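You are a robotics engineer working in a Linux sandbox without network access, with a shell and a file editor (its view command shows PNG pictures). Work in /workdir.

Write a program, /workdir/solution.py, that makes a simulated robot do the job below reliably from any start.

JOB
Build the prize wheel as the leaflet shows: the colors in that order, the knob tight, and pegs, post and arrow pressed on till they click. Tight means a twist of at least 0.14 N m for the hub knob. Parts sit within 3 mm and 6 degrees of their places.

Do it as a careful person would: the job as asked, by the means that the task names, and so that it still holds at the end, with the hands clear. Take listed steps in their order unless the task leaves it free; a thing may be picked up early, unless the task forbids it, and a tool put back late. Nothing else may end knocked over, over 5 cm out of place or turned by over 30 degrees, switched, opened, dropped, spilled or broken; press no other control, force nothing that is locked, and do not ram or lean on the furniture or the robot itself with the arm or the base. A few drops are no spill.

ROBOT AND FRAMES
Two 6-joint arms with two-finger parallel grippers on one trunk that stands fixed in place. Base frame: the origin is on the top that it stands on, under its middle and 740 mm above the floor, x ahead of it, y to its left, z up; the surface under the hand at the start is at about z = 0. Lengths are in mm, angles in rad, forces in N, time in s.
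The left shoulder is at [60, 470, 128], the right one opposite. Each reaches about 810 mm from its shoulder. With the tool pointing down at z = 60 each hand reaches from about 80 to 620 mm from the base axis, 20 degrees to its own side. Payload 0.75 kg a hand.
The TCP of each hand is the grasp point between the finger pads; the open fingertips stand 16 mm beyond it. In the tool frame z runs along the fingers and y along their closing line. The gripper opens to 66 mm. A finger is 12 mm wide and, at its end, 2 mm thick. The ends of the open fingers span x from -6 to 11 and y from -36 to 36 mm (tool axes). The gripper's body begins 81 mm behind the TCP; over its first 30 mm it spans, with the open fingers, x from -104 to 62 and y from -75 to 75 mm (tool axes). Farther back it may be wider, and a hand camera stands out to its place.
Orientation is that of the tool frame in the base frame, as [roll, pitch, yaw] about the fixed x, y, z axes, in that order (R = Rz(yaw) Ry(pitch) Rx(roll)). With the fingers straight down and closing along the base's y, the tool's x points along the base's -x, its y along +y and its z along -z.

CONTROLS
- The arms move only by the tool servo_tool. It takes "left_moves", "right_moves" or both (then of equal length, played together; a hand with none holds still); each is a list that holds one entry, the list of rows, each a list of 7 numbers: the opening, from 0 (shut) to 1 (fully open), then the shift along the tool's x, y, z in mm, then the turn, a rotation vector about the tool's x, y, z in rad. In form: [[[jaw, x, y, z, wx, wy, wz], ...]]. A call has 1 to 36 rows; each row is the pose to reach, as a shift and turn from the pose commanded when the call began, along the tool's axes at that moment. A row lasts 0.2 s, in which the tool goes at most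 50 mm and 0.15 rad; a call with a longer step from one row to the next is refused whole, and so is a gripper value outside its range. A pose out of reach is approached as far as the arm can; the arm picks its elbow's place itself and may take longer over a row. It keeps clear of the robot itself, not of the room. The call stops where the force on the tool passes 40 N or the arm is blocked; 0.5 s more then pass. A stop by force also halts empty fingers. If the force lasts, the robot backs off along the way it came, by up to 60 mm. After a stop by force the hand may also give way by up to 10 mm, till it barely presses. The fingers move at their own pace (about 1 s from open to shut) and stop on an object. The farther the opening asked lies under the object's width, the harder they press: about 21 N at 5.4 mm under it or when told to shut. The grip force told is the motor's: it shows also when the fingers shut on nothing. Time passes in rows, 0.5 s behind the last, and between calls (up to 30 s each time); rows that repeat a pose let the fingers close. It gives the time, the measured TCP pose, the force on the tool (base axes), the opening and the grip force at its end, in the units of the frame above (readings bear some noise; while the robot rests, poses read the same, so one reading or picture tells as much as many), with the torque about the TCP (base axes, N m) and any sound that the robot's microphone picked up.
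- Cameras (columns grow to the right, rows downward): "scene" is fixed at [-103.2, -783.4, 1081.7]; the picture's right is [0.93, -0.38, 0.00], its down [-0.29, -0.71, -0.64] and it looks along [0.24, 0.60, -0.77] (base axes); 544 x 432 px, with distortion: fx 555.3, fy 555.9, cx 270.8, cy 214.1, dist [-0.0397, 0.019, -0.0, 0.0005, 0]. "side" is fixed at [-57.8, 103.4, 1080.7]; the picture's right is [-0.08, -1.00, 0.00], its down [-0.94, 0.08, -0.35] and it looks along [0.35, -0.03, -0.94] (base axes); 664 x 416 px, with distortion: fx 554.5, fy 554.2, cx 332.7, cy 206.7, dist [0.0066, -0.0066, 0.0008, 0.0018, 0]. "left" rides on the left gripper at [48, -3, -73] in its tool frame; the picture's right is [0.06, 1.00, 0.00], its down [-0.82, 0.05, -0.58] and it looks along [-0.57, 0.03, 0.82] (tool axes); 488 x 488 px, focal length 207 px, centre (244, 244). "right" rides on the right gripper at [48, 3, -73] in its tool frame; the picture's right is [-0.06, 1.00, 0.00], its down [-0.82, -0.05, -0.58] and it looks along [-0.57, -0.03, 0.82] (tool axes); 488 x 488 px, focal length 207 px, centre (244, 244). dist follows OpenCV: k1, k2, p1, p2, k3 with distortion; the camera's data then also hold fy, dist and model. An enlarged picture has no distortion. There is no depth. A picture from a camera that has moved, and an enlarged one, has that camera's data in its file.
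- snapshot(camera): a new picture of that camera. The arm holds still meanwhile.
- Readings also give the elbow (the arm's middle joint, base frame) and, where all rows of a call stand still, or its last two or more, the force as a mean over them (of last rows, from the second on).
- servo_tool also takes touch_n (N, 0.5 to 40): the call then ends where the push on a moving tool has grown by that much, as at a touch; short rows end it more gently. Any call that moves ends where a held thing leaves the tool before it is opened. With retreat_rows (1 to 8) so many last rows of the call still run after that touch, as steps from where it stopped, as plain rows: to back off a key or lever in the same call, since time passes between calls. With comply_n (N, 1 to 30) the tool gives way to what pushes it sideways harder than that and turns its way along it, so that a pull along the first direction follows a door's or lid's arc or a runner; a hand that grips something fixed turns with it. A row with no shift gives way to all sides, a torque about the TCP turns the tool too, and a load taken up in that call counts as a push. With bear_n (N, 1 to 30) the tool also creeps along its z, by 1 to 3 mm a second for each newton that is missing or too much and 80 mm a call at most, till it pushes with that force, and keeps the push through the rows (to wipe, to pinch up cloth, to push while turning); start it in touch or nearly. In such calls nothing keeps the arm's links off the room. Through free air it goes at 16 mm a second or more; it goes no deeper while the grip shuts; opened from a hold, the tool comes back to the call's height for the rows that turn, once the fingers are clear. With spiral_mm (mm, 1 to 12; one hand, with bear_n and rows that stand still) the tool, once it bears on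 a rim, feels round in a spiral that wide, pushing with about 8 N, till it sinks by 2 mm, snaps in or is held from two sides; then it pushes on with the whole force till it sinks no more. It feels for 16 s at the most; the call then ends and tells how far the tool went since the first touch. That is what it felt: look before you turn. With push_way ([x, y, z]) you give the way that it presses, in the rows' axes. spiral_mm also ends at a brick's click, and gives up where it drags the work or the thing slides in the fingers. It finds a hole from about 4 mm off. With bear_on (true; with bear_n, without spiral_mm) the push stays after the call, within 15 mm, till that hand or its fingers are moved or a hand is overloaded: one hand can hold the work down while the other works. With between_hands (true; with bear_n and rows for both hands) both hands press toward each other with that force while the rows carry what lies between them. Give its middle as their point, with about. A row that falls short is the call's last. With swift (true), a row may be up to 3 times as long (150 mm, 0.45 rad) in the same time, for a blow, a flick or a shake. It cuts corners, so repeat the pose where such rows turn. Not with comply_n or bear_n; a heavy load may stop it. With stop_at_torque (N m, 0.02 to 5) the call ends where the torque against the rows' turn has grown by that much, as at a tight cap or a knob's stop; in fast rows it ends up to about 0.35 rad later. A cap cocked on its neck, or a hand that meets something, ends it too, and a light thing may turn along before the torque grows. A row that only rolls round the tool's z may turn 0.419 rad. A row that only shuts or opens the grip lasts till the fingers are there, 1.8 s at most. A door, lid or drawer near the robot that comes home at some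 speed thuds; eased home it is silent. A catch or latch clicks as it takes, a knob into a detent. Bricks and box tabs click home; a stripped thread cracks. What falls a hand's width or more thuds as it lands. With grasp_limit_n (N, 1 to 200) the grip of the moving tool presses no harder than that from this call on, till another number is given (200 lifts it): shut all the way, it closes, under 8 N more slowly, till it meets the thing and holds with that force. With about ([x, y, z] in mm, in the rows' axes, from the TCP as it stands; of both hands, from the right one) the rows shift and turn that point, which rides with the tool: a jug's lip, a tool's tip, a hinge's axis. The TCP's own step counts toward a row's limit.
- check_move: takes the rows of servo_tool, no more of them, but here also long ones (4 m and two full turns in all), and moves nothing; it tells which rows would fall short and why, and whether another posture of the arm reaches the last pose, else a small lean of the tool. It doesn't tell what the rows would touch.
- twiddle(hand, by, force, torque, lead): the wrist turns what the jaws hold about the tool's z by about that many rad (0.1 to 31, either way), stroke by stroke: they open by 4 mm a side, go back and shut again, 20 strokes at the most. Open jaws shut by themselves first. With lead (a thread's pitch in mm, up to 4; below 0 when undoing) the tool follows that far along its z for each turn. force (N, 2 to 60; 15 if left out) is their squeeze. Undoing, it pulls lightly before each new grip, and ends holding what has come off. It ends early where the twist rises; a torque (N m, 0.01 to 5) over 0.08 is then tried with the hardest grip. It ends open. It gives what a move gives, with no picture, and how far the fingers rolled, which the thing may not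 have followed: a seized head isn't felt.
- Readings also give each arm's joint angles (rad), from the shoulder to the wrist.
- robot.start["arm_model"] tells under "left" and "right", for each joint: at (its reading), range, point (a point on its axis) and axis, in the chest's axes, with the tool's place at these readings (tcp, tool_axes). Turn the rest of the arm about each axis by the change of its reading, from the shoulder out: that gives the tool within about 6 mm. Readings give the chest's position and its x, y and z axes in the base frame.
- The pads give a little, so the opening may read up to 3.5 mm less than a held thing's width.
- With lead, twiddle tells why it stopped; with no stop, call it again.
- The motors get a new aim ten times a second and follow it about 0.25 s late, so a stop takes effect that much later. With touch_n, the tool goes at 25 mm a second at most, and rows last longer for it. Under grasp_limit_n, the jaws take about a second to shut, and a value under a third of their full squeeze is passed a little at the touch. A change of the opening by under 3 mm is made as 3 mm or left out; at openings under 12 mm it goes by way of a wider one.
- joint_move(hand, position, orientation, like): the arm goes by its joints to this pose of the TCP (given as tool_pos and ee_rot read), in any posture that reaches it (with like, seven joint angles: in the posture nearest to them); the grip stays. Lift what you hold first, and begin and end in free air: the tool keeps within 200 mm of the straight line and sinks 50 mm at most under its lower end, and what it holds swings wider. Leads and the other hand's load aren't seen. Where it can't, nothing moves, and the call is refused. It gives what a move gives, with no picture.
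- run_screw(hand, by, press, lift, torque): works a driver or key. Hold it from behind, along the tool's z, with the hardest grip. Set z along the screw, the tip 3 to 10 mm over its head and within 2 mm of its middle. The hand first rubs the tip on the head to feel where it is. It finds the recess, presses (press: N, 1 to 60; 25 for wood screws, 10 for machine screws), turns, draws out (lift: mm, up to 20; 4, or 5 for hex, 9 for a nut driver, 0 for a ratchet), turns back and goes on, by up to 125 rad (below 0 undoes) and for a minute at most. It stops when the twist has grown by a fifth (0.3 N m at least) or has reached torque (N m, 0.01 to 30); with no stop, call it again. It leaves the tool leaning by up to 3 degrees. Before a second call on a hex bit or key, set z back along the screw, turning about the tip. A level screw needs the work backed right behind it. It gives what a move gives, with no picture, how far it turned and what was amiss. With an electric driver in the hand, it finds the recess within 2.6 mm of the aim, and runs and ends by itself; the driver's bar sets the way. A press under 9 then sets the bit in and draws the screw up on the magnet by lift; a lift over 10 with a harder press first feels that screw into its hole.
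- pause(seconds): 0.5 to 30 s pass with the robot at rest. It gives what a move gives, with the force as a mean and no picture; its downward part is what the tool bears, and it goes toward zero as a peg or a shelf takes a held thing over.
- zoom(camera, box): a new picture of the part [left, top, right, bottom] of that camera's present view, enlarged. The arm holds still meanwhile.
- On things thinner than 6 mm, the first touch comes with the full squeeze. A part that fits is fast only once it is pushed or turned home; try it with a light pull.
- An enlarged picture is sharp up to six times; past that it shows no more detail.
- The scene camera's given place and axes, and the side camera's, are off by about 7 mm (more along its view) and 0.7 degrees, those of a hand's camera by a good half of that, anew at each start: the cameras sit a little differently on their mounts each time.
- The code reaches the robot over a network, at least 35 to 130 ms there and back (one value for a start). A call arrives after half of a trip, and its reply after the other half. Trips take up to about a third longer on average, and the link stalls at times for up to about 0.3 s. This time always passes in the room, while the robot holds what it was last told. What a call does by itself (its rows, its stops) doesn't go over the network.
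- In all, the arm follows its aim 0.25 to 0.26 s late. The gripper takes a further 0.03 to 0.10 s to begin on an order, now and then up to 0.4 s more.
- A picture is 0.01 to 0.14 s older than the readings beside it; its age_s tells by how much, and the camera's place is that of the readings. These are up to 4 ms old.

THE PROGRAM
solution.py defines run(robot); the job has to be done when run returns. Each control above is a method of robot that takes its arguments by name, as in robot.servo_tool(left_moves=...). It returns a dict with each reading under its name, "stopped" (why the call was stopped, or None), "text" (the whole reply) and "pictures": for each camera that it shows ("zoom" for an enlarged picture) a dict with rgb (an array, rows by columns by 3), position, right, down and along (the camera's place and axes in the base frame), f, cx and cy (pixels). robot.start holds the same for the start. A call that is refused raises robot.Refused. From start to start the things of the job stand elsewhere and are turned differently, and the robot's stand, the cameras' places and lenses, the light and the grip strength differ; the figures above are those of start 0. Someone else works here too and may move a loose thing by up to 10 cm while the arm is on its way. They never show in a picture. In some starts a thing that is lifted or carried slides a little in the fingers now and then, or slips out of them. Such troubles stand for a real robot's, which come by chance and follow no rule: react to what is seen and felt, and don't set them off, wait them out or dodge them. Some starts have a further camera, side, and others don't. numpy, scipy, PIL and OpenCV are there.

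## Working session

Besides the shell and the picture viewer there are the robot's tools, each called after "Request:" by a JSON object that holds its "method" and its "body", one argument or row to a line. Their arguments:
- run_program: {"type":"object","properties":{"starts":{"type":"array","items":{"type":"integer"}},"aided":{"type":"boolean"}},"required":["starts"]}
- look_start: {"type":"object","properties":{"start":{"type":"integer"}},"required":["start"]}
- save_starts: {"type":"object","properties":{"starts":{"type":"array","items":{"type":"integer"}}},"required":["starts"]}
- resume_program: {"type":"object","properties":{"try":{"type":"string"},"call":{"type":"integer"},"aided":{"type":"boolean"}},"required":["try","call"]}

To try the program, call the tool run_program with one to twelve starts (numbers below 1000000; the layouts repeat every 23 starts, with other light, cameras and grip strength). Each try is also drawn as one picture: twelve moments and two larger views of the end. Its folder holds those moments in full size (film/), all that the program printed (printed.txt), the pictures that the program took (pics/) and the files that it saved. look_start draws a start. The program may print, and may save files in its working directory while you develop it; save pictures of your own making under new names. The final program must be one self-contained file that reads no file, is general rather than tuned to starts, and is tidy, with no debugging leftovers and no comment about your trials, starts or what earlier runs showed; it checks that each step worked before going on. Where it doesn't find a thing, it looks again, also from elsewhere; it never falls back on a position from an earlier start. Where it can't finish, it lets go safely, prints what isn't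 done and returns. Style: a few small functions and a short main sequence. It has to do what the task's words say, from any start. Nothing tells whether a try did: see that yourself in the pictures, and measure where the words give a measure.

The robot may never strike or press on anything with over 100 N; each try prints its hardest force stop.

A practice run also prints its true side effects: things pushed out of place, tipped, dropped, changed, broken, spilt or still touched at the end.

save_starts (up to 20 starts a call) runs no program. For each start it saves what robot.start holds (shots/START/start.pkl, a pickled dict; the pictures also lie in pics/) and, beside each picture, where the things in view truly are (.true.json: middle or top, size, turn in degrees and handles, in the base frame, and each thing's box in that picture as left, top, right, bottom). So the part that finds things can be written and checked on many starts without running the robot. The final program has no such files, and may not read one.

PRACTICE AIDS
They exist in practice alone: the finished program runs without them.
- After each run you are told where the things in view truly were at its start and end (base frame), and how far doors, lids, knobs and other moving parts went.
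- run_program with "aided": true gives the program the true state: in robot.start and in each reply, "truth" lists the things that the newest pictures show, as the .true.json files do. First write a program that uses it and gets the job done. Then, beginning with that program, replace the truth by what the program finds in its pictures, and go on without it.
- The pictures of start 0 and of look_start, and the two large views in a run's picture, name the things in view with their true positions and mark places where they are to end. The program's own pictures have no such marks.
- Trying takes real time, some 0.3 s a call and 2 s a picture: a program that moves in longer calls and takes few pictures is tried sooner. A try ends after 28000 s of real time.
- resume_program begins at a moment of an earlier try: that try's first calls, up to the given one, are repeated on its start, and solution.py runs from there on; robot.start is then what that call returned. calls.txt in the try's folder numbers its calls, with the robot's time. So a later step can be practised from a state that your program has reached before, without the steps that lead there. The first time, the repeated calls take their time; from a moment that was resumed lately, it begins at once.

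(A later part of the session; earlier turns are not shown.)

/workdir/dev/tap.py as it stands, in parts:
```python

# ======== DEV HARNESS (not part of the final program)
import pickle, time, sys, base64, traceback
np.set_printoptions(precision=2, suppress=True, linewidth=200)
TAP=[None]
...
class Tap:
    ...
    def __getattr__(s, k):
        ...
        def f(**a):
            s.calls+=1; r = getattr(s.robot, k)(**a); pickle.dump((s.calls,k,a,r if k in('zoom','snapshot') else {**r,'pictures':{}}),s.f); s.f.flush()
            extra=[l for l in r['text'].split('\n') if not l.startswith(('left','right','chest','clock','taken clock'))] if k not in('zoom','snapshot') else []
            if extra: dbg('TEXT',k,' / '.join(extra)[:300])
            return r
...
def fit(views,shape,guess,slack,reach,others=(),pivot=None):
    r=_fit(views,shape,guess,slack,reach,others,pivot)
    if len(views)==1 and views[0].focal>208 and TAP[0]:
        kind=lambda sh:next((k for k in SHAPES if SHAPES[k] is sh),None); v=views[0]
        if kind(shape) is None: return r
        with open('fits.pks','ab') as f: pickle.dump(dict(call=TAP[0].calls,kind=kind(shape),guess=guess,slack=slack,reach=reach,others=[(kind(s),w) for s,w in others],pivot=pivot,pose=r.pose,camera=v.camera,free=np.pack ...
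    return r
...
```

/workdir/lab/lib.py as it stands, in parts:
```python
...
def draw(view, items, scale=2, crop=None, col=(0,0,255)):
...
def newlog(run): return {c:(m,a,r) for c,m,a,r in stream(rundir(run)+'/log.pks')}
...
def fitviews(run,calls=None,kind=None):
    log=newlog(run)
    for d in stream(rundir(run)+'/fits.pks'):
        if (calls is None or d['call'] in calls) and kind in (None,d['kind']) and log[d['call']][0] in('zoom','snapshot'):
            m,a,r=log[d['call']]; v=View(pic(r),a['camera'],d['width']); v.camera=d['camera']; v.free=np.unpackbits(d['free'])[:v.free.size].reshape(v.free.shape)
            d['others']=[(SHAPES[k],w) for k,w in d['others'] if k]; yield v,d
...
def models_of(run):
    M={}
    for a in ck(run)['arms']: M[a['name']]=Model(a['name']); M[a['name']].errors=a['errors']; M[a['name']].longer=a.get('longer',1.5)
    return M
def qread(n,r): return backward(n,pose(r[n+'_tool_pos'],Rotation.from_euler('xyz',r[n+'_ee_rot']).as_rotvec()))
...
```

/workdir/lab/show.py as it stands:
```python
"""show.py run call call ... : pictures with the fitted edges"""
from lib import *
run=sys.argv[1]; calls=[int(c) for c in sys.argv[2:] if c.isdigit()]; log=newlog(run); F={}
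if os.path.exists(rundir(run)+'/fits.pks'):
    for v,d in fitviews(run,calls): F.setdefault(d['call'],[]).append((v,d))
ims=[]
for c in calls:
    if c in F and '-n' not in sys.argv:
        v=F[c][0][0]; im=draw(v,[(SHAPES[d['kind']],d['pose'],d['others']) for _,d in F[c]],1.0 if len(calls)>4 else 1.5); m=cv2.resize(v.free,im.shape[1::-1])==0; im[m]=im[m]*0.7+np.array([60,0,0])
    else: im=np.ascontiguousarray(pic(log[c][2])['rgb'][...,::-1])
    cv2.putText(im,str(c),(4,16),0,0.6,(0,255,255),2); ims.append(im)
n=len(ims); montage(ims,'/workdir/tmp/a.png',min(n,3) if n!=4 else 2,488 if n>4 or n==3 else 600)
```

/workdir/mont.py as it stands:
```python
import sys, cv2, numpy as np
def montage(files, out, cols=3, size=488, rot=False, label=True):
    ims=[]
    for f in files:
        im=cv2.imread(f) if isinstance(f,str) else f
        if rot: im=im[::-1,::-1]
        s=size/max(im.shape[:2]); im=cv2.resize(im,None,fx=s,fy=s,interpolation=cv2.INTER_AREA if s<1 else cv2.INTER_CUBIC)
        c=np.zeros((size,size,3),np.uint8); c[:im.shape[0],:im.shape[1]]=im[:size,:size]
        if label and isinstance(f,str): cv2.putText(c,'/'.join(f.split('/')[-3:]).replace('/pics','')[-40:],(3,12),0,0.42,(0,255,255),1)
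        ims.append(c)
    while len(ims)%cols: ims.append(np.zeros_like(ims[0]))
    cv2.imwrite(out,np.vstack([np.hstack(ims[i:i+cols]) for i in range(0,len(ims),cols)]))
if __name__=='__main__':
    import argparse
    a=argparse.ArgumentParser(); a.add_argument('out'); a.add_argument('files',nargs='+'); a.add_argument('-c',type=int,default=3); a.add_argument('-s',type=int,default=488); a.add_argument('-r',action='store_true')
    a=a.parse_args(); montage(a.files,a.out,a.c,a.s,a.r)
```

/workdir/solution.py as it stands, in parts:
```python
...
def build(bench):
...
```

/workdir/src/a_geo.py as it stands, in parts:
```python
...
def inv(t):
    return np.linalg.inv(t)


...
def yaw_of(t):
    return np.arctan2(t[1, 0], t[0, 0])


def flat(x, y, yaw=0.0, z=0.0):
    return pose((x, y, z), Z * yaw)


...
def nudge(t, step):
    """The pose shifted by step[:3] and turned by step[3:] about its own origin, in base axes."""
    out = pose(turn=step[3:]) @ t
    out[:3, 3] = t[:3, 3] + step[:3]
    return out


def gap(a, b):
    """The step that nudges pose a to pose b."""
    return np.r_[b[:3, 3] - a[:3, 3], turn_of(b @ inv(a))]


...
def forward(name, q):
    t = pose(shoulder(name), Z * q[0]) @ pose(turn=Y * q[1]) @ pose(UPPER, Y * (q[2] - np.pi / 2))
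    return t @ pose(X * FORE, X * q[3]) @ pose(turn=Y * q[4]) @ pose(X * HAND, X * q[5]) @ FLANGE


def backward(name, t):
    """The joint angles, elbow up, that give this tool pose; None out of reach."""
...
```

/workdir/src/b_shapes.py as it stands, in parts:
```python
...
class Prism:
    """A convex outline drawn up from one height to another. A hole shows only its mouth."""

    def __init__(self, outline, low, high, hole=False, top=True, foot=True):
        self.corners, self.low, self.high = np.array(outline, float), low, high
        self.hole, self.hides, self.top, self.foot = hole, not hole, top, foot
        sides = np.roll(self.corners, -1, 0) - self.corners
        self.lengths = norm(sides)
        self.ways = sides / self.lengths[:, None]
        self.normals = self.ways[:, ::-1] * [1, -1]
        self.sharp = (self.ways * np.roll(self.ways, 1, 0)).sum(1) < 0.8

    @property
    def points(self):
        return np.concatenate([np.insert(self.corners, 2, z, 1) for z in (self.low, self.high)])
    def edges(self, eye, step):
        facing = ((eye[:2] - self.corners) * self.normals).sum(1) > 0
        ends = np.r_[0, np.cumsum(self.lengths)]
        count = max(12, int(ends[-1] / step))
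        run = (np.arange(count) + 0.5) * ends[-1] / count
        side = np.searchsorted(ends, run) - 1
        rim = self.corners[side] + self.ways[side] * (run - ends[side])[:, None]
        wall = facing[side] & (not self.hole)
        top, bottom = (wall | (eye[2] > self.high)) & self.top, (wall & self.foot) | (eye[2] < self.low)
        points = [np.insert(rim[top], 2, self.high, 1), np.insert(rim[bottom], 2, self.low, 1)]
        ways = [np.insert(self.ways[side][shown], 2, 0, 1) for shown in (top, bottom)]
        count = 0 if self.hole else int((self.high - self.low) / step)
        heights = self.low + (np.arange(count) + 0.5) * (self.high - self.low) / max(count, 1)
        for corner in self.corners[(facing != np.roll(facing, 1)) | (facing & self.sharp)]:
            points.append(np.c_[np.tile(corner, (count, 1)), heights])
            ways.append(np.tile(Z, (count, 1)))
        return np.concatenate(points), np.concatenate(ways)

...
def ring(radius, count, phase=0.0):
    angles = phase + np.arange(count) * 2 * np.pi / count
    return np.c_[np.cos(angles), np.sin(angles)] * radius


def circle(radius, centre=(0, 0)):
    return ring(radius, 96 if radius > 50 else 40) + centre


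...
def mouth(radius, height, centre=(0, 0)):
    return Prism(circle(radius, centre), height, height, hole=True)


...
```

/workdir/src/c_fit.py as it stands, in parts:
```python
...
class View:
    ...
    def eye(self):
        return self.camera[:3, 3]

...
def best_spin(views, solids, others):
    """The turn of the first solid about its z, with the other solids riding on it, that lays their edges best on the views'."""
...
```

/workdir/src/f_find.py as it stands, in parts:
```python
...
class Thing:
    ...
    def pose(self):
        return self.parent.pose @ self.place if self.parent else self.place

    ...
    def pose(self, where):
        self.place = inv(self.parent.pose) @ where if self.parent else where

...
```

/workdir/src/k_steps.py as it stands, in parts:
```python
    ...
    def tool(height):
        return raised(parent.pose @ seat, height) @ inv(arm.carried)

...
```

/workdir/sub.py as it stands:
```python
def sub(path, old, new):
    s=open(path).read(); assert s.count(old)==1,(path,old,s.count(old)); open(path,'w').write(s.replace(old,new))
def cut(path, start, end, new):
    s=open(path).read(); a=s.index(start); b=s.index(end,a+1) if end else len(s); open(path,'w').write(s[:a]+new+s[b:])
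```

```bash
cd /workdir && python3 - <<'EOF'
s=open('runs/028_start0/solution.py').read()
a=s.index('\n\n# ---------------------------------------------------------------- screwing the knob on'); b=s.index('\n\n# ======== DEV')
open('src/k_steps.py','a').write(s[a:b])
EOF
cat > names.py <<'EOF'
import symtable,builtins,sys
src=open('solution.py').read(); top=symtable.symtable(src,'s','exec'); known={s.get_name() for s in top.get_symbols() if s.is_assigned() or s.is_imported() or s.is_namespace()}|set(dir(builtins))
used=set()
def walk(t):
    for s in t.get_symbols():
        if s.is_global() and s.is_referenced():
            used.add(s.get_name())
            if s.get_name() not in known: print('UNDEFINED',s.get_name(),'in',t.get_name())
    for c in t.get_children(): walk(c)
walk(top)
if '-u' in sys.argv: print('unused',[s.get_name() for s in top.get_symbols() if s.get_name() not in used])
EOF
cat > build.sh <<'EOF'
#!/bin/sh
# usage: build.sh [dev files...]   (no dev files: the final program, debug lines stripped)
if [ $# = 0 ]; then cat src/*.py | grep -v '#D$' > solution.py; else cat src/*.py "$@" > solution.py; fi; python3 names.py
EOF
git init -q 2>/dev/null; printf 'runs/\nshots/\ntmp/\npics/\nstart0/\n__pycache__/\n' > .gitignore; git add -A >/dev/null 2>&1; git -c user.name=a -c user.email=a@b commit -qm wip; ./build.sh dev/tap.py; tail -5 src/k_steps.py; grep -v -e refine -e sigma -e '^ \[' runs/029_start5/dbg.txt | cut -c1-200
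```

```text
    for _ in range(14):
        if stroke(arm, knob):
            return
        regrip(arm, hub, knob)
    raise Trouble("the knob does not get tight")
  61 touch right [ 420 -225] 2.63 5 [-4.1, -2.5, 14.2]
  68 touch left [315 105] -1.26 4 [-8.4, 7.7, 10.5]
  69 base(318,-61)0.00 disc(379,235)0.80 blue wedge(88,-263)0.99 orange wedge(263,-260)0.97 red wedge(258,-433)0.93 purple wedge(358,-375)0.92 green wedge(353,-250)0.91 yellow wedge(169,-200)0.86 arro
  69 CHECKPOINT known cpu 96
  69 plan bearing right 35 0.0 0.0
  72 examine bearing 210 0.84 [ 0.93  0.47 -0.95  0.   -0.    0.  ]
  75 examine bearing 229 0.8 [-0.11  0.25 -0.17 -0.    0.   -0.  ]
  76 hover 0 2.83 [ 0.42  0.18 -0.01]
  78 sink [-0.67 -1.96 -0.82]
  79 grip 28.9 26.6
  81 hold bearing 193 0.99 [ 1.69  0.22 -1.97 -0.    0.04  0.01] 28.9
  83 locate base 157 0.9 [-0.35 -0.36 -0.38 -0.    0.    0.  ] [-0.25 -0.27 -0.38]
  85 hold bearing 194 0.99 [ 0.25  0.02 -0.69  0.   -0.01  0.  ] 28.9
  86 locate base 104 0.95 [ 0.31  0.26 -0.48 -0.    0.   -0.  ] [ 0.47  0.47 -0.59]
  89 hover 2 4.04 [ 0.23 -0.18  0.  ]
  90   dip [-0.26  0.65 55.89] [-1.4, -2.3, 3.5]
  91   dip [-0.57  0.23 51.12] [-4.9, -8.1, 0.7]
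  93   down [ 0.82 -0.34  1.85] [-0.3, 1.7, 18.1]
  96 CHECKPOINT bearing cpu 98
  96 plan disc left 147 0.0 0.2
  99 examine disc 650 0.98 [-0.3   0.15  0.11 -0.    0.   -0.  ]
 102 examine disc 491 0.96 [-0.21  0.31  0.04 -0.    0.    0.  ]
 104 hover 1 3.42 [ 0.51 -0.02 -0.  ]
 106 sink [-0.14  0.06 -1.07]
 107 grip 28.5 26.5
 109 hold disc 391 0.97 [ 0.36  0.05 -0.07 -0.   -0.   -0.  ] 28.5
 111 locate base 0 0.0 [ 0.  0.  0.  0.  0. -0.] [0. 0. 0.]
 113 hold disc 390 0.96 [-0.03 -0.02  0.01 -0.    0.   -0.  ] 28.5
 114 locate base 0 0.0 [ 0.  0.  0.  0.  0. -0.] [0. 0. 0.]
 120 hover 5 4.08 [-0.08 -0.08  0.  ]
 121   dip [ 0.03  0.18 41.33] [-14.1, 28.0, -8.7]
 122   dip [-0.03 -0.02 37.68] [3.5, -9.0, 2.6]
 123   down [-0.61 -0.07  0.47] [9.1, -16.5, 16.5]
 126 CHECKPOINT disc cpu 100
 126 plan relay knob left 92 4.5 [105.  15.] None
 128 examine knob 97 0.82 [ 0.85  0.86 -0.14 -0.    0.   -0.  ]
 131 examine knob 85 0.66 [-0.61  0.11 -0.02  0.   -0.    0.  ]
 134 hover 2 2.22 [-0.44  0.55  0.32]
 135 sink [ 0.8  -1.07  0.35]
 136 grip 32.9 26.9
 138 hold knob 88 0.86 [-1.93  0.28  1.37  0.   -0.09  0.01] 32.9
 139 TEXT servo_tool stops so far: 1, the hardest at 40 N / stopped in row 27 (left hand): the force on the tool passed its limit at 40 N (the readings are from after the stop); the commanded pose is 
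 140 TEXT joint_move stops so far: 1, the hardest at 40 N
 140 TROUBLE the left arm stopped in row 27 (left hand): the force on the tool passed its limit at 40 N (the readings are from after the stop); the commanded pose is now the measured one
 140 CHECKPOINT trouble cpu 101
 141 TEXT servo_tool stops so far: 1, the hardest at 40 N
 142 TEXT servo_tool stops so far: 1, the hardest at 40 N
 143 hold knob 118 0.8 [-0.19 -0.12 -0.11 -0.   -0.02  0.02] 32.9
 144 TEXT servo_tool stops so far: 1, the hardest at 40 N
 145 TEXT servo_tool stops so far: 1, the hardest at 40 N
 146 TEXT servo_tool stops so far: 1, the hardest at 40 N
 147 TEXT servo_tool stops so far: 1, the hardest at 40 N
 148 TEXT servo_tool stops so far: 1, the hardest at 40 N
 149 TEXT servo_tool stops so far: 1, the hardest at 40 N
 149 plan knob left 23 0.0 0.1
 150 TEXT servo_tool stops so far: 1, the hardest at 40 N
 151 examine knob 148 0.73 [-3.27  1.17 -0.23 -0.    0.    0.  ]
 152 TEXT servo_tool stops so far: 1, the hardest at 40 N
 153 TEXT servo_tool stops so far: 1, the hardest at 40 N
 154 examine knob 145 0.69 [-0.86  0.25  0.04 -0.    0.   -0.  ]
 155 TEXT servo_tool stops so far: 1, the hardest at 40 N
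 155 hover 0 2.53 [ 0.44  0.42 -0.02]
 156 TEXT servo_tool stops so far: 1, the hardest at 40 N
 157 TEXT servo_tool stops so far: 1, the hardest at 40 N
 157 sink [0.23 0.09 0.44]
 158 TEXT servo_tool stops so far: 1, the hardest at 40 N
 158 grip 32.6 26.9
 159 TEXT servo_tool stops so far: 1, the hardest at 40 N
 160 hold knob 125 0.85 [-0.74  0.53  2.29 -0.01 -0.03 -0.  ] 32.6
 161 TEXT servo_tool stops so far: 1, the hardest at 40 N
 162 locate base 60 0.94 [ 0.55 -0.72 -0.6   0.   -0.   -0.  ] [ 0.49 -0.74 -0.6 ]
 163 TEXT servo_tool stops so far: 1, the hardest at 40 N
 164 hold knob 123 0.84 [ 1.13  0.03 -0.41 -0.    0.08 -0.  ] 32.6
 165 locate base 13 0.87 [-0.05 -0.   -0.02  0.    0.   -0.  ] [ 0.03 -0.02 -0.  ]
 166 TEXT servo_tool stops so far: 1, the hardest at 40 N
 167 TEXT servo_tool stops so far: 1, the hardest at 40 N
 168 TEXT servo_tool stops so far: 1, the hardest at 40 N
 169 TEXT servo_tool stops so far: 1, the hardest at 40 N
 169 hover 3 3.63 [-0.12  0.16 -0.02]bash: git: command not found
```

```bash
cd /workdir && mkdir -p bak && cp -r src bak/src_029 && sed -i "s/'chest','clock','taken clock'/'chest','clock','taken clock','stops so far'/" dev/tap.py && cd lab && python3 - <<'EOF'
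from lib import *
l=newlog('029_start5'); M=models_of('029_start5')
for c in (137,139,140,141,142):
    m,a,r=l[c]; q=qread('left',r); print(c,m,len(a.get('left_moves',[[]])[0]),q,M['left'].tool(q)[:3,3],r['left_force'],r['left_moment'],r['left_elbow'],r['right_tool_pos'],r['clock'])
q=qread('left',l[137][2]); T=forward('left',q); rows=np.array(l[139][1]['left_moves'][0])
for k,row in enumerate(rows):
    t=T@pose(row[1:4],row[4:]); print(k+1,t[:3,3].round(0),backward('left',t))
EOF
```

```text
137 servo_tool 17 [-1.022 -0.391  2.385 -0.281  1.561 -0.458] [ 87.73  336.92  127.772] [0.0, -2.7, -9.8] [-0.31, -0.26, 0.07] [28.9, 520.2, 427.8] [281.3, -436.0, 236.6] 347.3
139 servo_tool 27 [-1.383  0.91   0.542 -0.283  2.163 -0.442] [111.223  -0.755 124.892] [3.5, -15.5, 3.8] [0.06, -0.12, 0.01] [111.1, 200.9, 265.1] [281.2, -436.0, 236.7] 353.8
140 joint_move 0 [-1.382  0.911  0.546 -0.284  2.161 -0.44 ] [111.431  -0.438 123.712] [3.4, -15.5, 2.7] [0.13, 0.13, -0.05] [111.1, 200.9, 265.1] [281.2, -436.0, 236.7] 354.7
141 servo_tool 4 [-1.383  0.913  0.523 -0.287  2.158 -0.447] [111.231  -4.223 126.879] [-8.4, 37.0, -12.1] [-2.31, -0.42, 0.69] [111.0, 199.9, 263.0] [281.2, -436.0, 236.7] 356.1
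142 servo_tool 20 [-0.417  0.302  1.609  0.015  1.783  0.093] [355.033 353.111 129.359] [15.9, -7.5, -1.2] [0.08, 0.35, 0.05] [193.8, 410.9, 395.9] [281.2, -436.0, 236.7] 361.0
1 [ 84. 324. 126.] [-1.026 -0.37   2.387 -0.281  1.56  -0.458]
2 [ 84. 324. 130.] [-1.026 -0.387  2.382 -0.281  1.566 -0.459]
3 [ 84. 324. 132.] [-1.026 -0.396  2.379 -0.281  1.572 -0.46 ]
4 [ 88. 314. 134.] [-1.036 -0.339  2.334 -0.281  1.587 -0.459]
5 [ 93. 302. 140.] [-1.047 -0.301  2.279 -0.282  1.606 -0.458]
6 [ 98. 289. 147.] [-1.059 -0.256  2.216 -0.282  1.628 -0.456]
7 [104. 274. 153.] [-1.073 -0.206  2.145 -0.282  1.652 -0.454]
8 [109. 257. 160.] [-1.089 -0.151  2.067 -0.283  1.678 -0.451]
9 [114. 238. 166.] [-1.105 -0.092  1.984 -0.283  1.707 -0.449]
10 [119. 219. 171.] [-1.123 -0.03   1.895 -0.283  1.737 -0.447]
11 [124. 199. 175.] [-1.141  0.036  1.803 -0.284  1.768 -0.446]
12 [127. 179. 179.] [-1.16   0.103  1.707 -0.284  1.8   -0.444]
13 [130. 159. 180.] [-1.179  0.172  1.609 -0.285  1.833 -0.443]
14 [132. 139. 181.] [-1.199  0.242  1.51  -0.285  1.866 -0.442]
15 [132. 119. 180.] [-1.218  0.312  1.411 -0.286  1.9   -0.441]
16 [132. 100. 178.] [-1.238  0.381  1.313 -0.286  1.933 -0.439]
17 [131.  83. 175.] [-1.257  0.45   1.216 -0.286  1.965 -0.438]
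18 [129.  67. 170.] [-1.276  0.517  1.122 -0.286  1.997 -0.437]
19 [126.  53. 165.] [-1.294  0.581  1.031 -0.287  2.027 -0.436]
20 [122.  40. 159.] [-1.312  0.642  0.945 -0.287  2.055 -0.434]
21 [118.  29. 153.] [-1.328  0.7    0.865 -0.287  2.082 -0.433]
22 [114.  19. 147.] [-1.343  0.753  0.791 -0.287  2.106 -0.432]
23 [110.  12. 140.] [-1.357  0.8    0.725 -0.287  2.128 -0.43 ]
24 [106.   5. 134.] [-1.37   0.842  0.667 -0.286  2.146 -0.429]
25 [103.   0. 129.] [-1.381  0.878  0.619 -0.286  2.162 -0.427]
26 [100.  -3. 124.] [-1.39   0.907  0.58  -0.286  2.174 -0.426]
27 [100.  -3. 124.] [-1.39   0.907  0.58  -0.286  2.174 -0.426]
```

View /workdir/runs/029_start5/film.png

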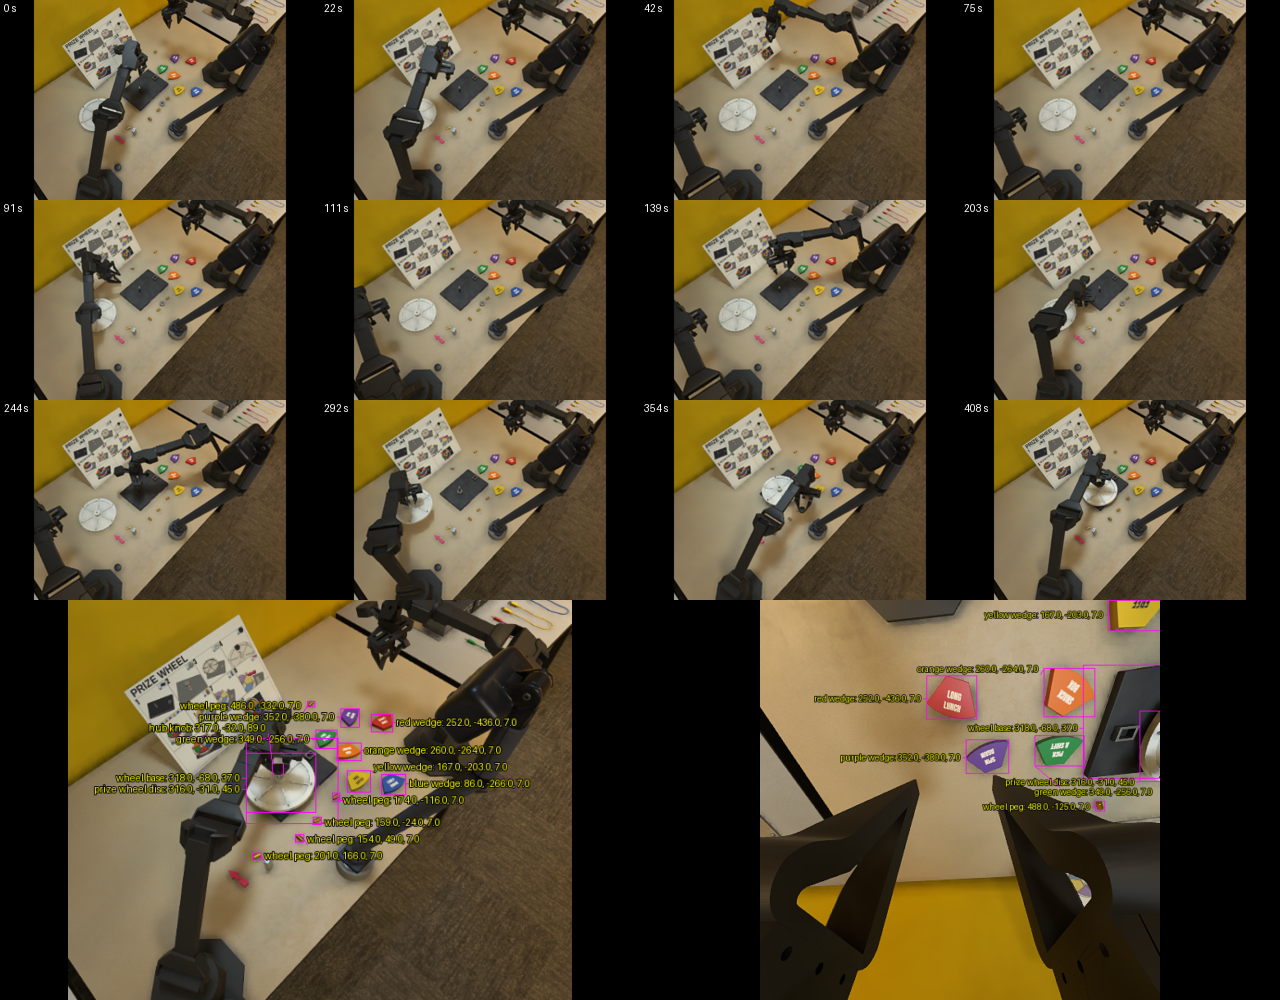

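```bash
cd /workdir/lab && python3 show.py 029_start5 131 138 154 160 164 165
```

```text
(no output)
```

View /workdir/tmp/a.png

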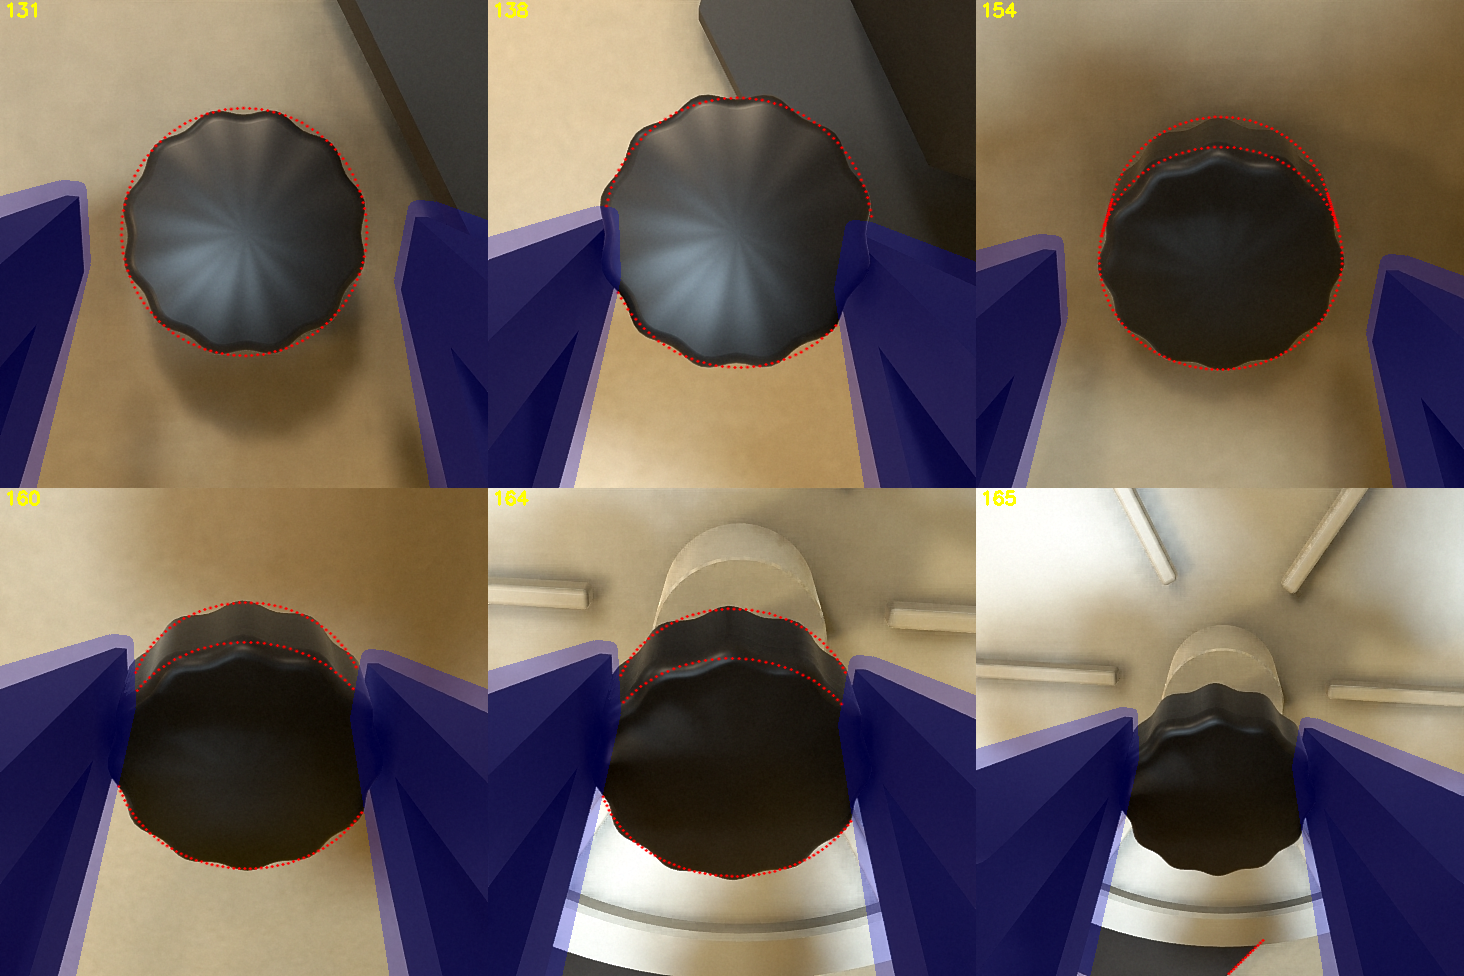

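```bash
cd /workdir/lab && cat > kn.py <<'EOF'
from lib import *
def knobshape(R,A,lo,hi):
    a=np.arange(96)*2*np.pi/96
    return [Prism(ring(1,96)*(R+A*np.cos(12*a))[:,None],lo,hi),Prism(circle(10.3),0,lo,foot=False)]
D=[(v,d) for run in ('029_start5','029_start0') for v,d in fitviews(run,None,'knob')]
def go(sh,show=False):
    out=[]; ims=[]
    for v,d in D:
        w=best_spin([v],[(sh,d['pose'])],d['others'])@d['pose']; sl=np.array(d['slack'],float); sl[5]=0.05
        g=d['guess']@flat(0,0,yaw_of(inv(d['guess'])@w))
        f=fit([v],sh,w,sl,1.2,d['others'],d['pivot']); f=fit([v],sh,nudge(g,np.r_[gap(g,f.pose)[:3]*(d['pivot'] is None),0,0,0]),sl,2.5,d['others'],d['pivot'])
        out.append(f.share); e=gap(g,f.pose)
        if show: print(d['call'],d['pivot'] is not None,f.count,'%.2f'%f.share,f.pose[2,3].round(1),e,np.arccos(f.pose[2,2]).round(3)); ims.append(draw(v,[(sh,f.pose,d['others'])],1))
    if show: montage(ims[:9],'/workdir/tmp/a.png',3,400)
    return np.mean(out)
if __name__=='__main__':
  for R in (16.1,16.3,16.5):
    print(R,[round(go(knobshape(R,A,8.3,21.2)),3) for A in (0.3,0.45,0.6)])
  go(knobshape(16.3,0.45,8.3,21.2),True)
EOF
python3 kn.py
```

```text
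16.1 [np.float64(0.961), np.float64(0.956), np.float64(0.955)]
16.3 [np.float64(0.959), np.float64(0.952), np.float64(0.955)]
16.5 [np.float64(0.896), np.float64(0.901), np.float64(0.937)]
128 False 121 1.00 -2.1 [ 0.758  0.998 -2.138 -0.     0.    -0.001] 0.0
131 False 129 1.00 -2.4 [-0.651  0.208 -2.429  0.     0.    -0.001] 0.0
138 True 105 1.00 107.6 [ 0.07  -0.258 -2.323 -0.007 -0.002 -0.02 ] 0.01
143 True 109 1.00 110.4 [-0.71   0.244 -0.077  0.042  0.067 -0.003] 0.086
151 False 251 0.97 -1.4 [-3.245  1.137 -1.446 -0.    -0.004  0.009] 0.004
154 False 231 0.85 -1.6 [-0.405  0.204 -1.554  0.    -0.003  0.002] 0.003
160 True 145 0.98 108.2 [ 1.437 -0.502 -1.406 -0.011 -0.049 -0.02 ] 0.044
164 True 143 0.95 83.0 [-0.153 -0.383 -0.071  0.03   0.044 -0.023] 0.06
176 False 238 0.93 -0.7 [-0.29   0.924 -0.673 -0.003 -0.001  0.012] 0.003
179 False 236 0.87 -0.5 [ 0.132  0.11  -0.478  0.    -0.001 -0.002] 0.001
185 True 148 0.94 107.0 [ 1.038 -1.392 -2.281 -0.046 -0.022  0.005] 0.041
189 True 142 0.92 83.7 [-0.158  0.926 -0.26   0.027  0.025  0.046] 0.042
```

View /workdir/tmp/a.png

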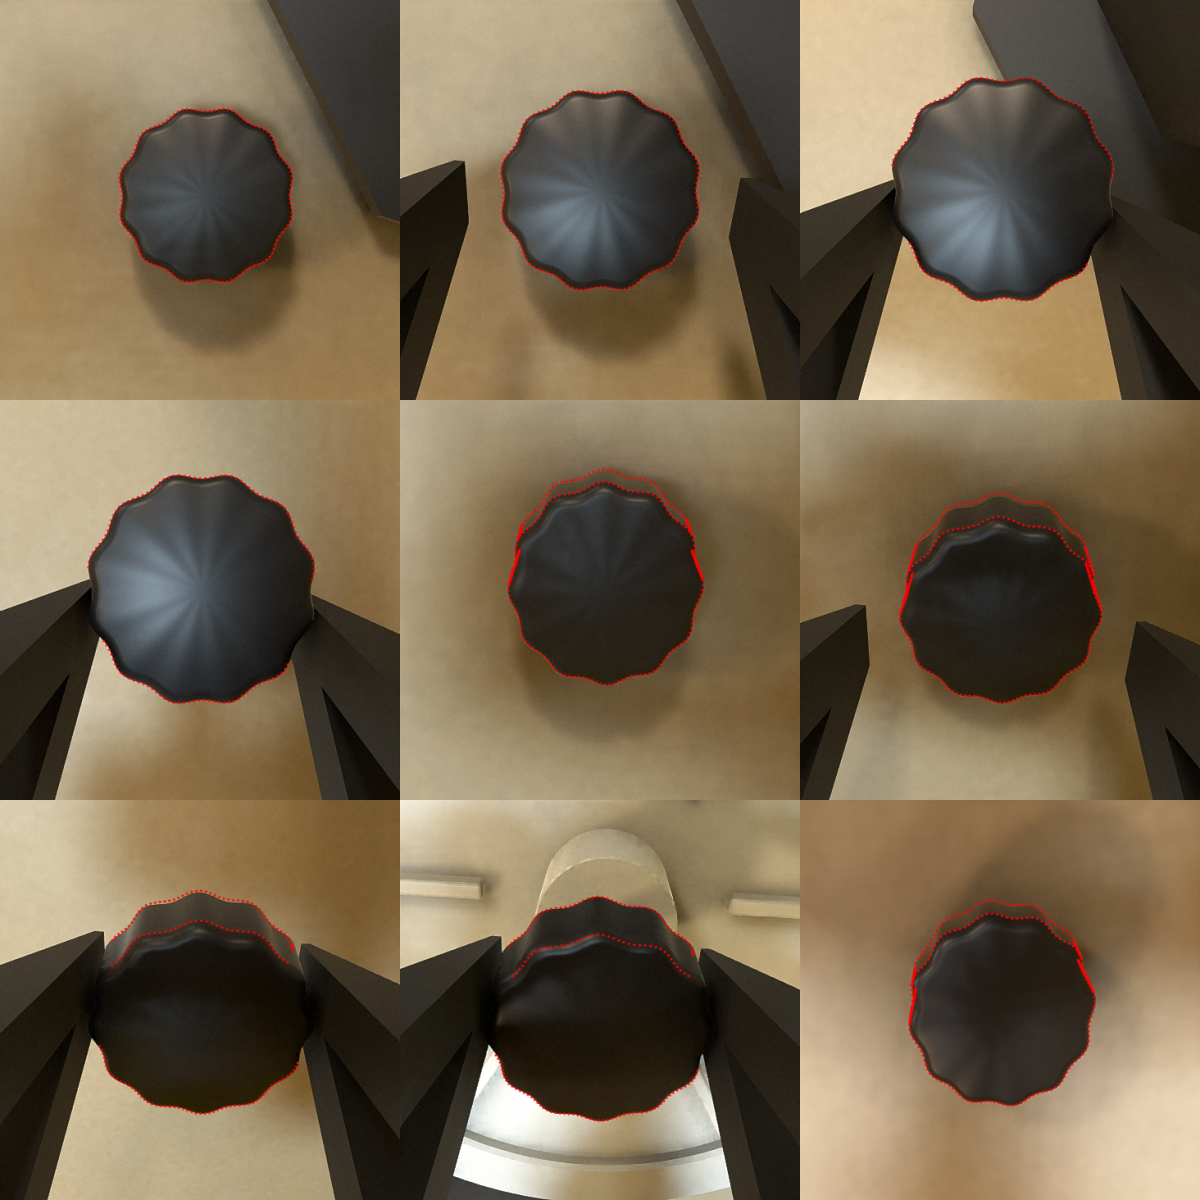

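```bash
cd /workdir && python3 - <<'EOF'
from sub import *
sub('src/b_shapes.py','''    """A convex outline drawn up from one height to another. A hole shows only its mouth."""

    def __init__(self, outline, low, high, hole=False, top=True, foot=True):
        self.corners, self.low, self.high = np.array(outline, float), low, high
        self.hole, self.hides, self.top, self.foot = hole, not hole, top, foot
''','''    """An outline drawn up from one height to another. A hole shows only its mouth, a rounded top only its far edge."""

    def __init__(self, outline, low, high, hole=False, top=True, foot=True, rounded=False):
        self.corners, self.low, self.high = np.array(outline, float), low, high
        self.hole, self.hides, self.top, self.foot, self.rounded = hole, not hole, top, foot, rounded
''')
sub('src/b_shapes.py','''        top, bottom = (wall | (eye[2] > self.high)) & self.top, (wall & self.foot) | (eye[2] < self.low)
''','''        top = (~wall if self.rounded else wall | (eye[2] > self.high)) & self.top
        bottom = (wall & self.foot) | (eye[2] < self.low)
''')
EOF
cd lab; cat > kn2.py <<'EOF'
from kn import *
def knobshape(R,A,lo,hi):
    a=np.arange(96)*2*np.pi/96
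    return [Prism(ring(1,96)*(R+A*np.cos(12*a))[:,None],lo,hi,rounded=True),Prism(circle(10.3),0,lo,foot=False)]
for p in ((16.3,0.45,8.3,19.2),(16.2,0.45,9,19.8)):
    print(p); go(knobshape(*p),True)
EOF
python3 kn2.py
```

```text
(16.3, 0.45, 8.3, 19.2)
128 False 122 1.00 -0.4 [ 0.757  1.007 -0.367  0.     0.    -0.001] 0.0
131 False 131 1.00 -0.5 [-0.652  0.212 -0.463  0.     0.    -0.005] 0.0
138 True 107 1.00 109.6 [ 0.111 -0.152 -0.34   0.    -0.005  0.023] 0.017
143 True 110 1.00 112.3 [-0.468  0.334  1.894  0.055  0.059  0.054] 0.087
151 False 198 0.97 0.6 [-3.331  1.153  0.575  0.001  0.     0.013] 0.001
154 False 198 0.95 0.4 [-0.394  0.175  0.394  0.    -0.     0.046] 0.0
160 True 106 1.00 111.2 [ 0.21  -0.304  1.556 -0.01  -0.018 -0.023] 0.013
164 True 107 1.00 85.8 [-0.267 -0.098  2.692 -0.003  0.015 -0.042] 0.019
176 False 184 0.95 1.3 [-0.308  0.979  1.272  0.    -0.     0.011] 0.0
179 False 197 0.95 1.1 [ 0.175 -0.131  1.111  0.    -0.001 -0.003] 0.001
185 True 110 1.00 110.1 [ 0.394 -0.132  0.861 -0.011  0.001  0.002] 0.004
189 True 109 1.00 86.7 [-0.537  1.122  2.705 -0.006  0.     0.077] 0.01
(16.2, 0.45, 9, 19.8)
128 False 121 1.00 0.1 [ 0.751  0.975  0.144  0.     0.    -0.001] 0.0
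131 False 130 1.00 -0.4 [-0.642  0.182 -0.376  0.     0.    -0.001] 0.0
138 True 107 1.00 109.5 [ 0.101 -0.249 -0.404 -0.004 -0.003 -0.   ] 0.013
143 True 110 1.00 112.3 [-0.504  0.231  1.829  0.05   0.063  0.032] 0.087
151 False 199 0.98 1.1 [-3.599  1.197  1.051  0.001  0.     0.001] 0.001
154 False 197 0.95 0.4 [-0.689  0.234  0.41   0.    -0.     0.007] 0.0
160 True 106 1.00 111.1 [-0.08  -0.258  1.419 -0.011 -0.018  0.012] 0.014
164 True 106 1.00 85.7 [-0.454  0.14   2.566 -0.003  0.015 -0.018] 0.019
176 False 181 0.94 1.8 [-0.455  1.243  1.79   0.     0.     0.003] 0.0
179 False 197 0.95 1.2 [ 0.037  0.16   1.201  0.    -0.001  0.024] 0.001
185 True 108 1.00 110.0 [ 0.254  0.113  0.761 -0.012 -0.     0.056] 0.004
189 True 110 1.00 86.6 [-0.767  1.29   2.606 -0.007 -0.     0.124] 0.01
```

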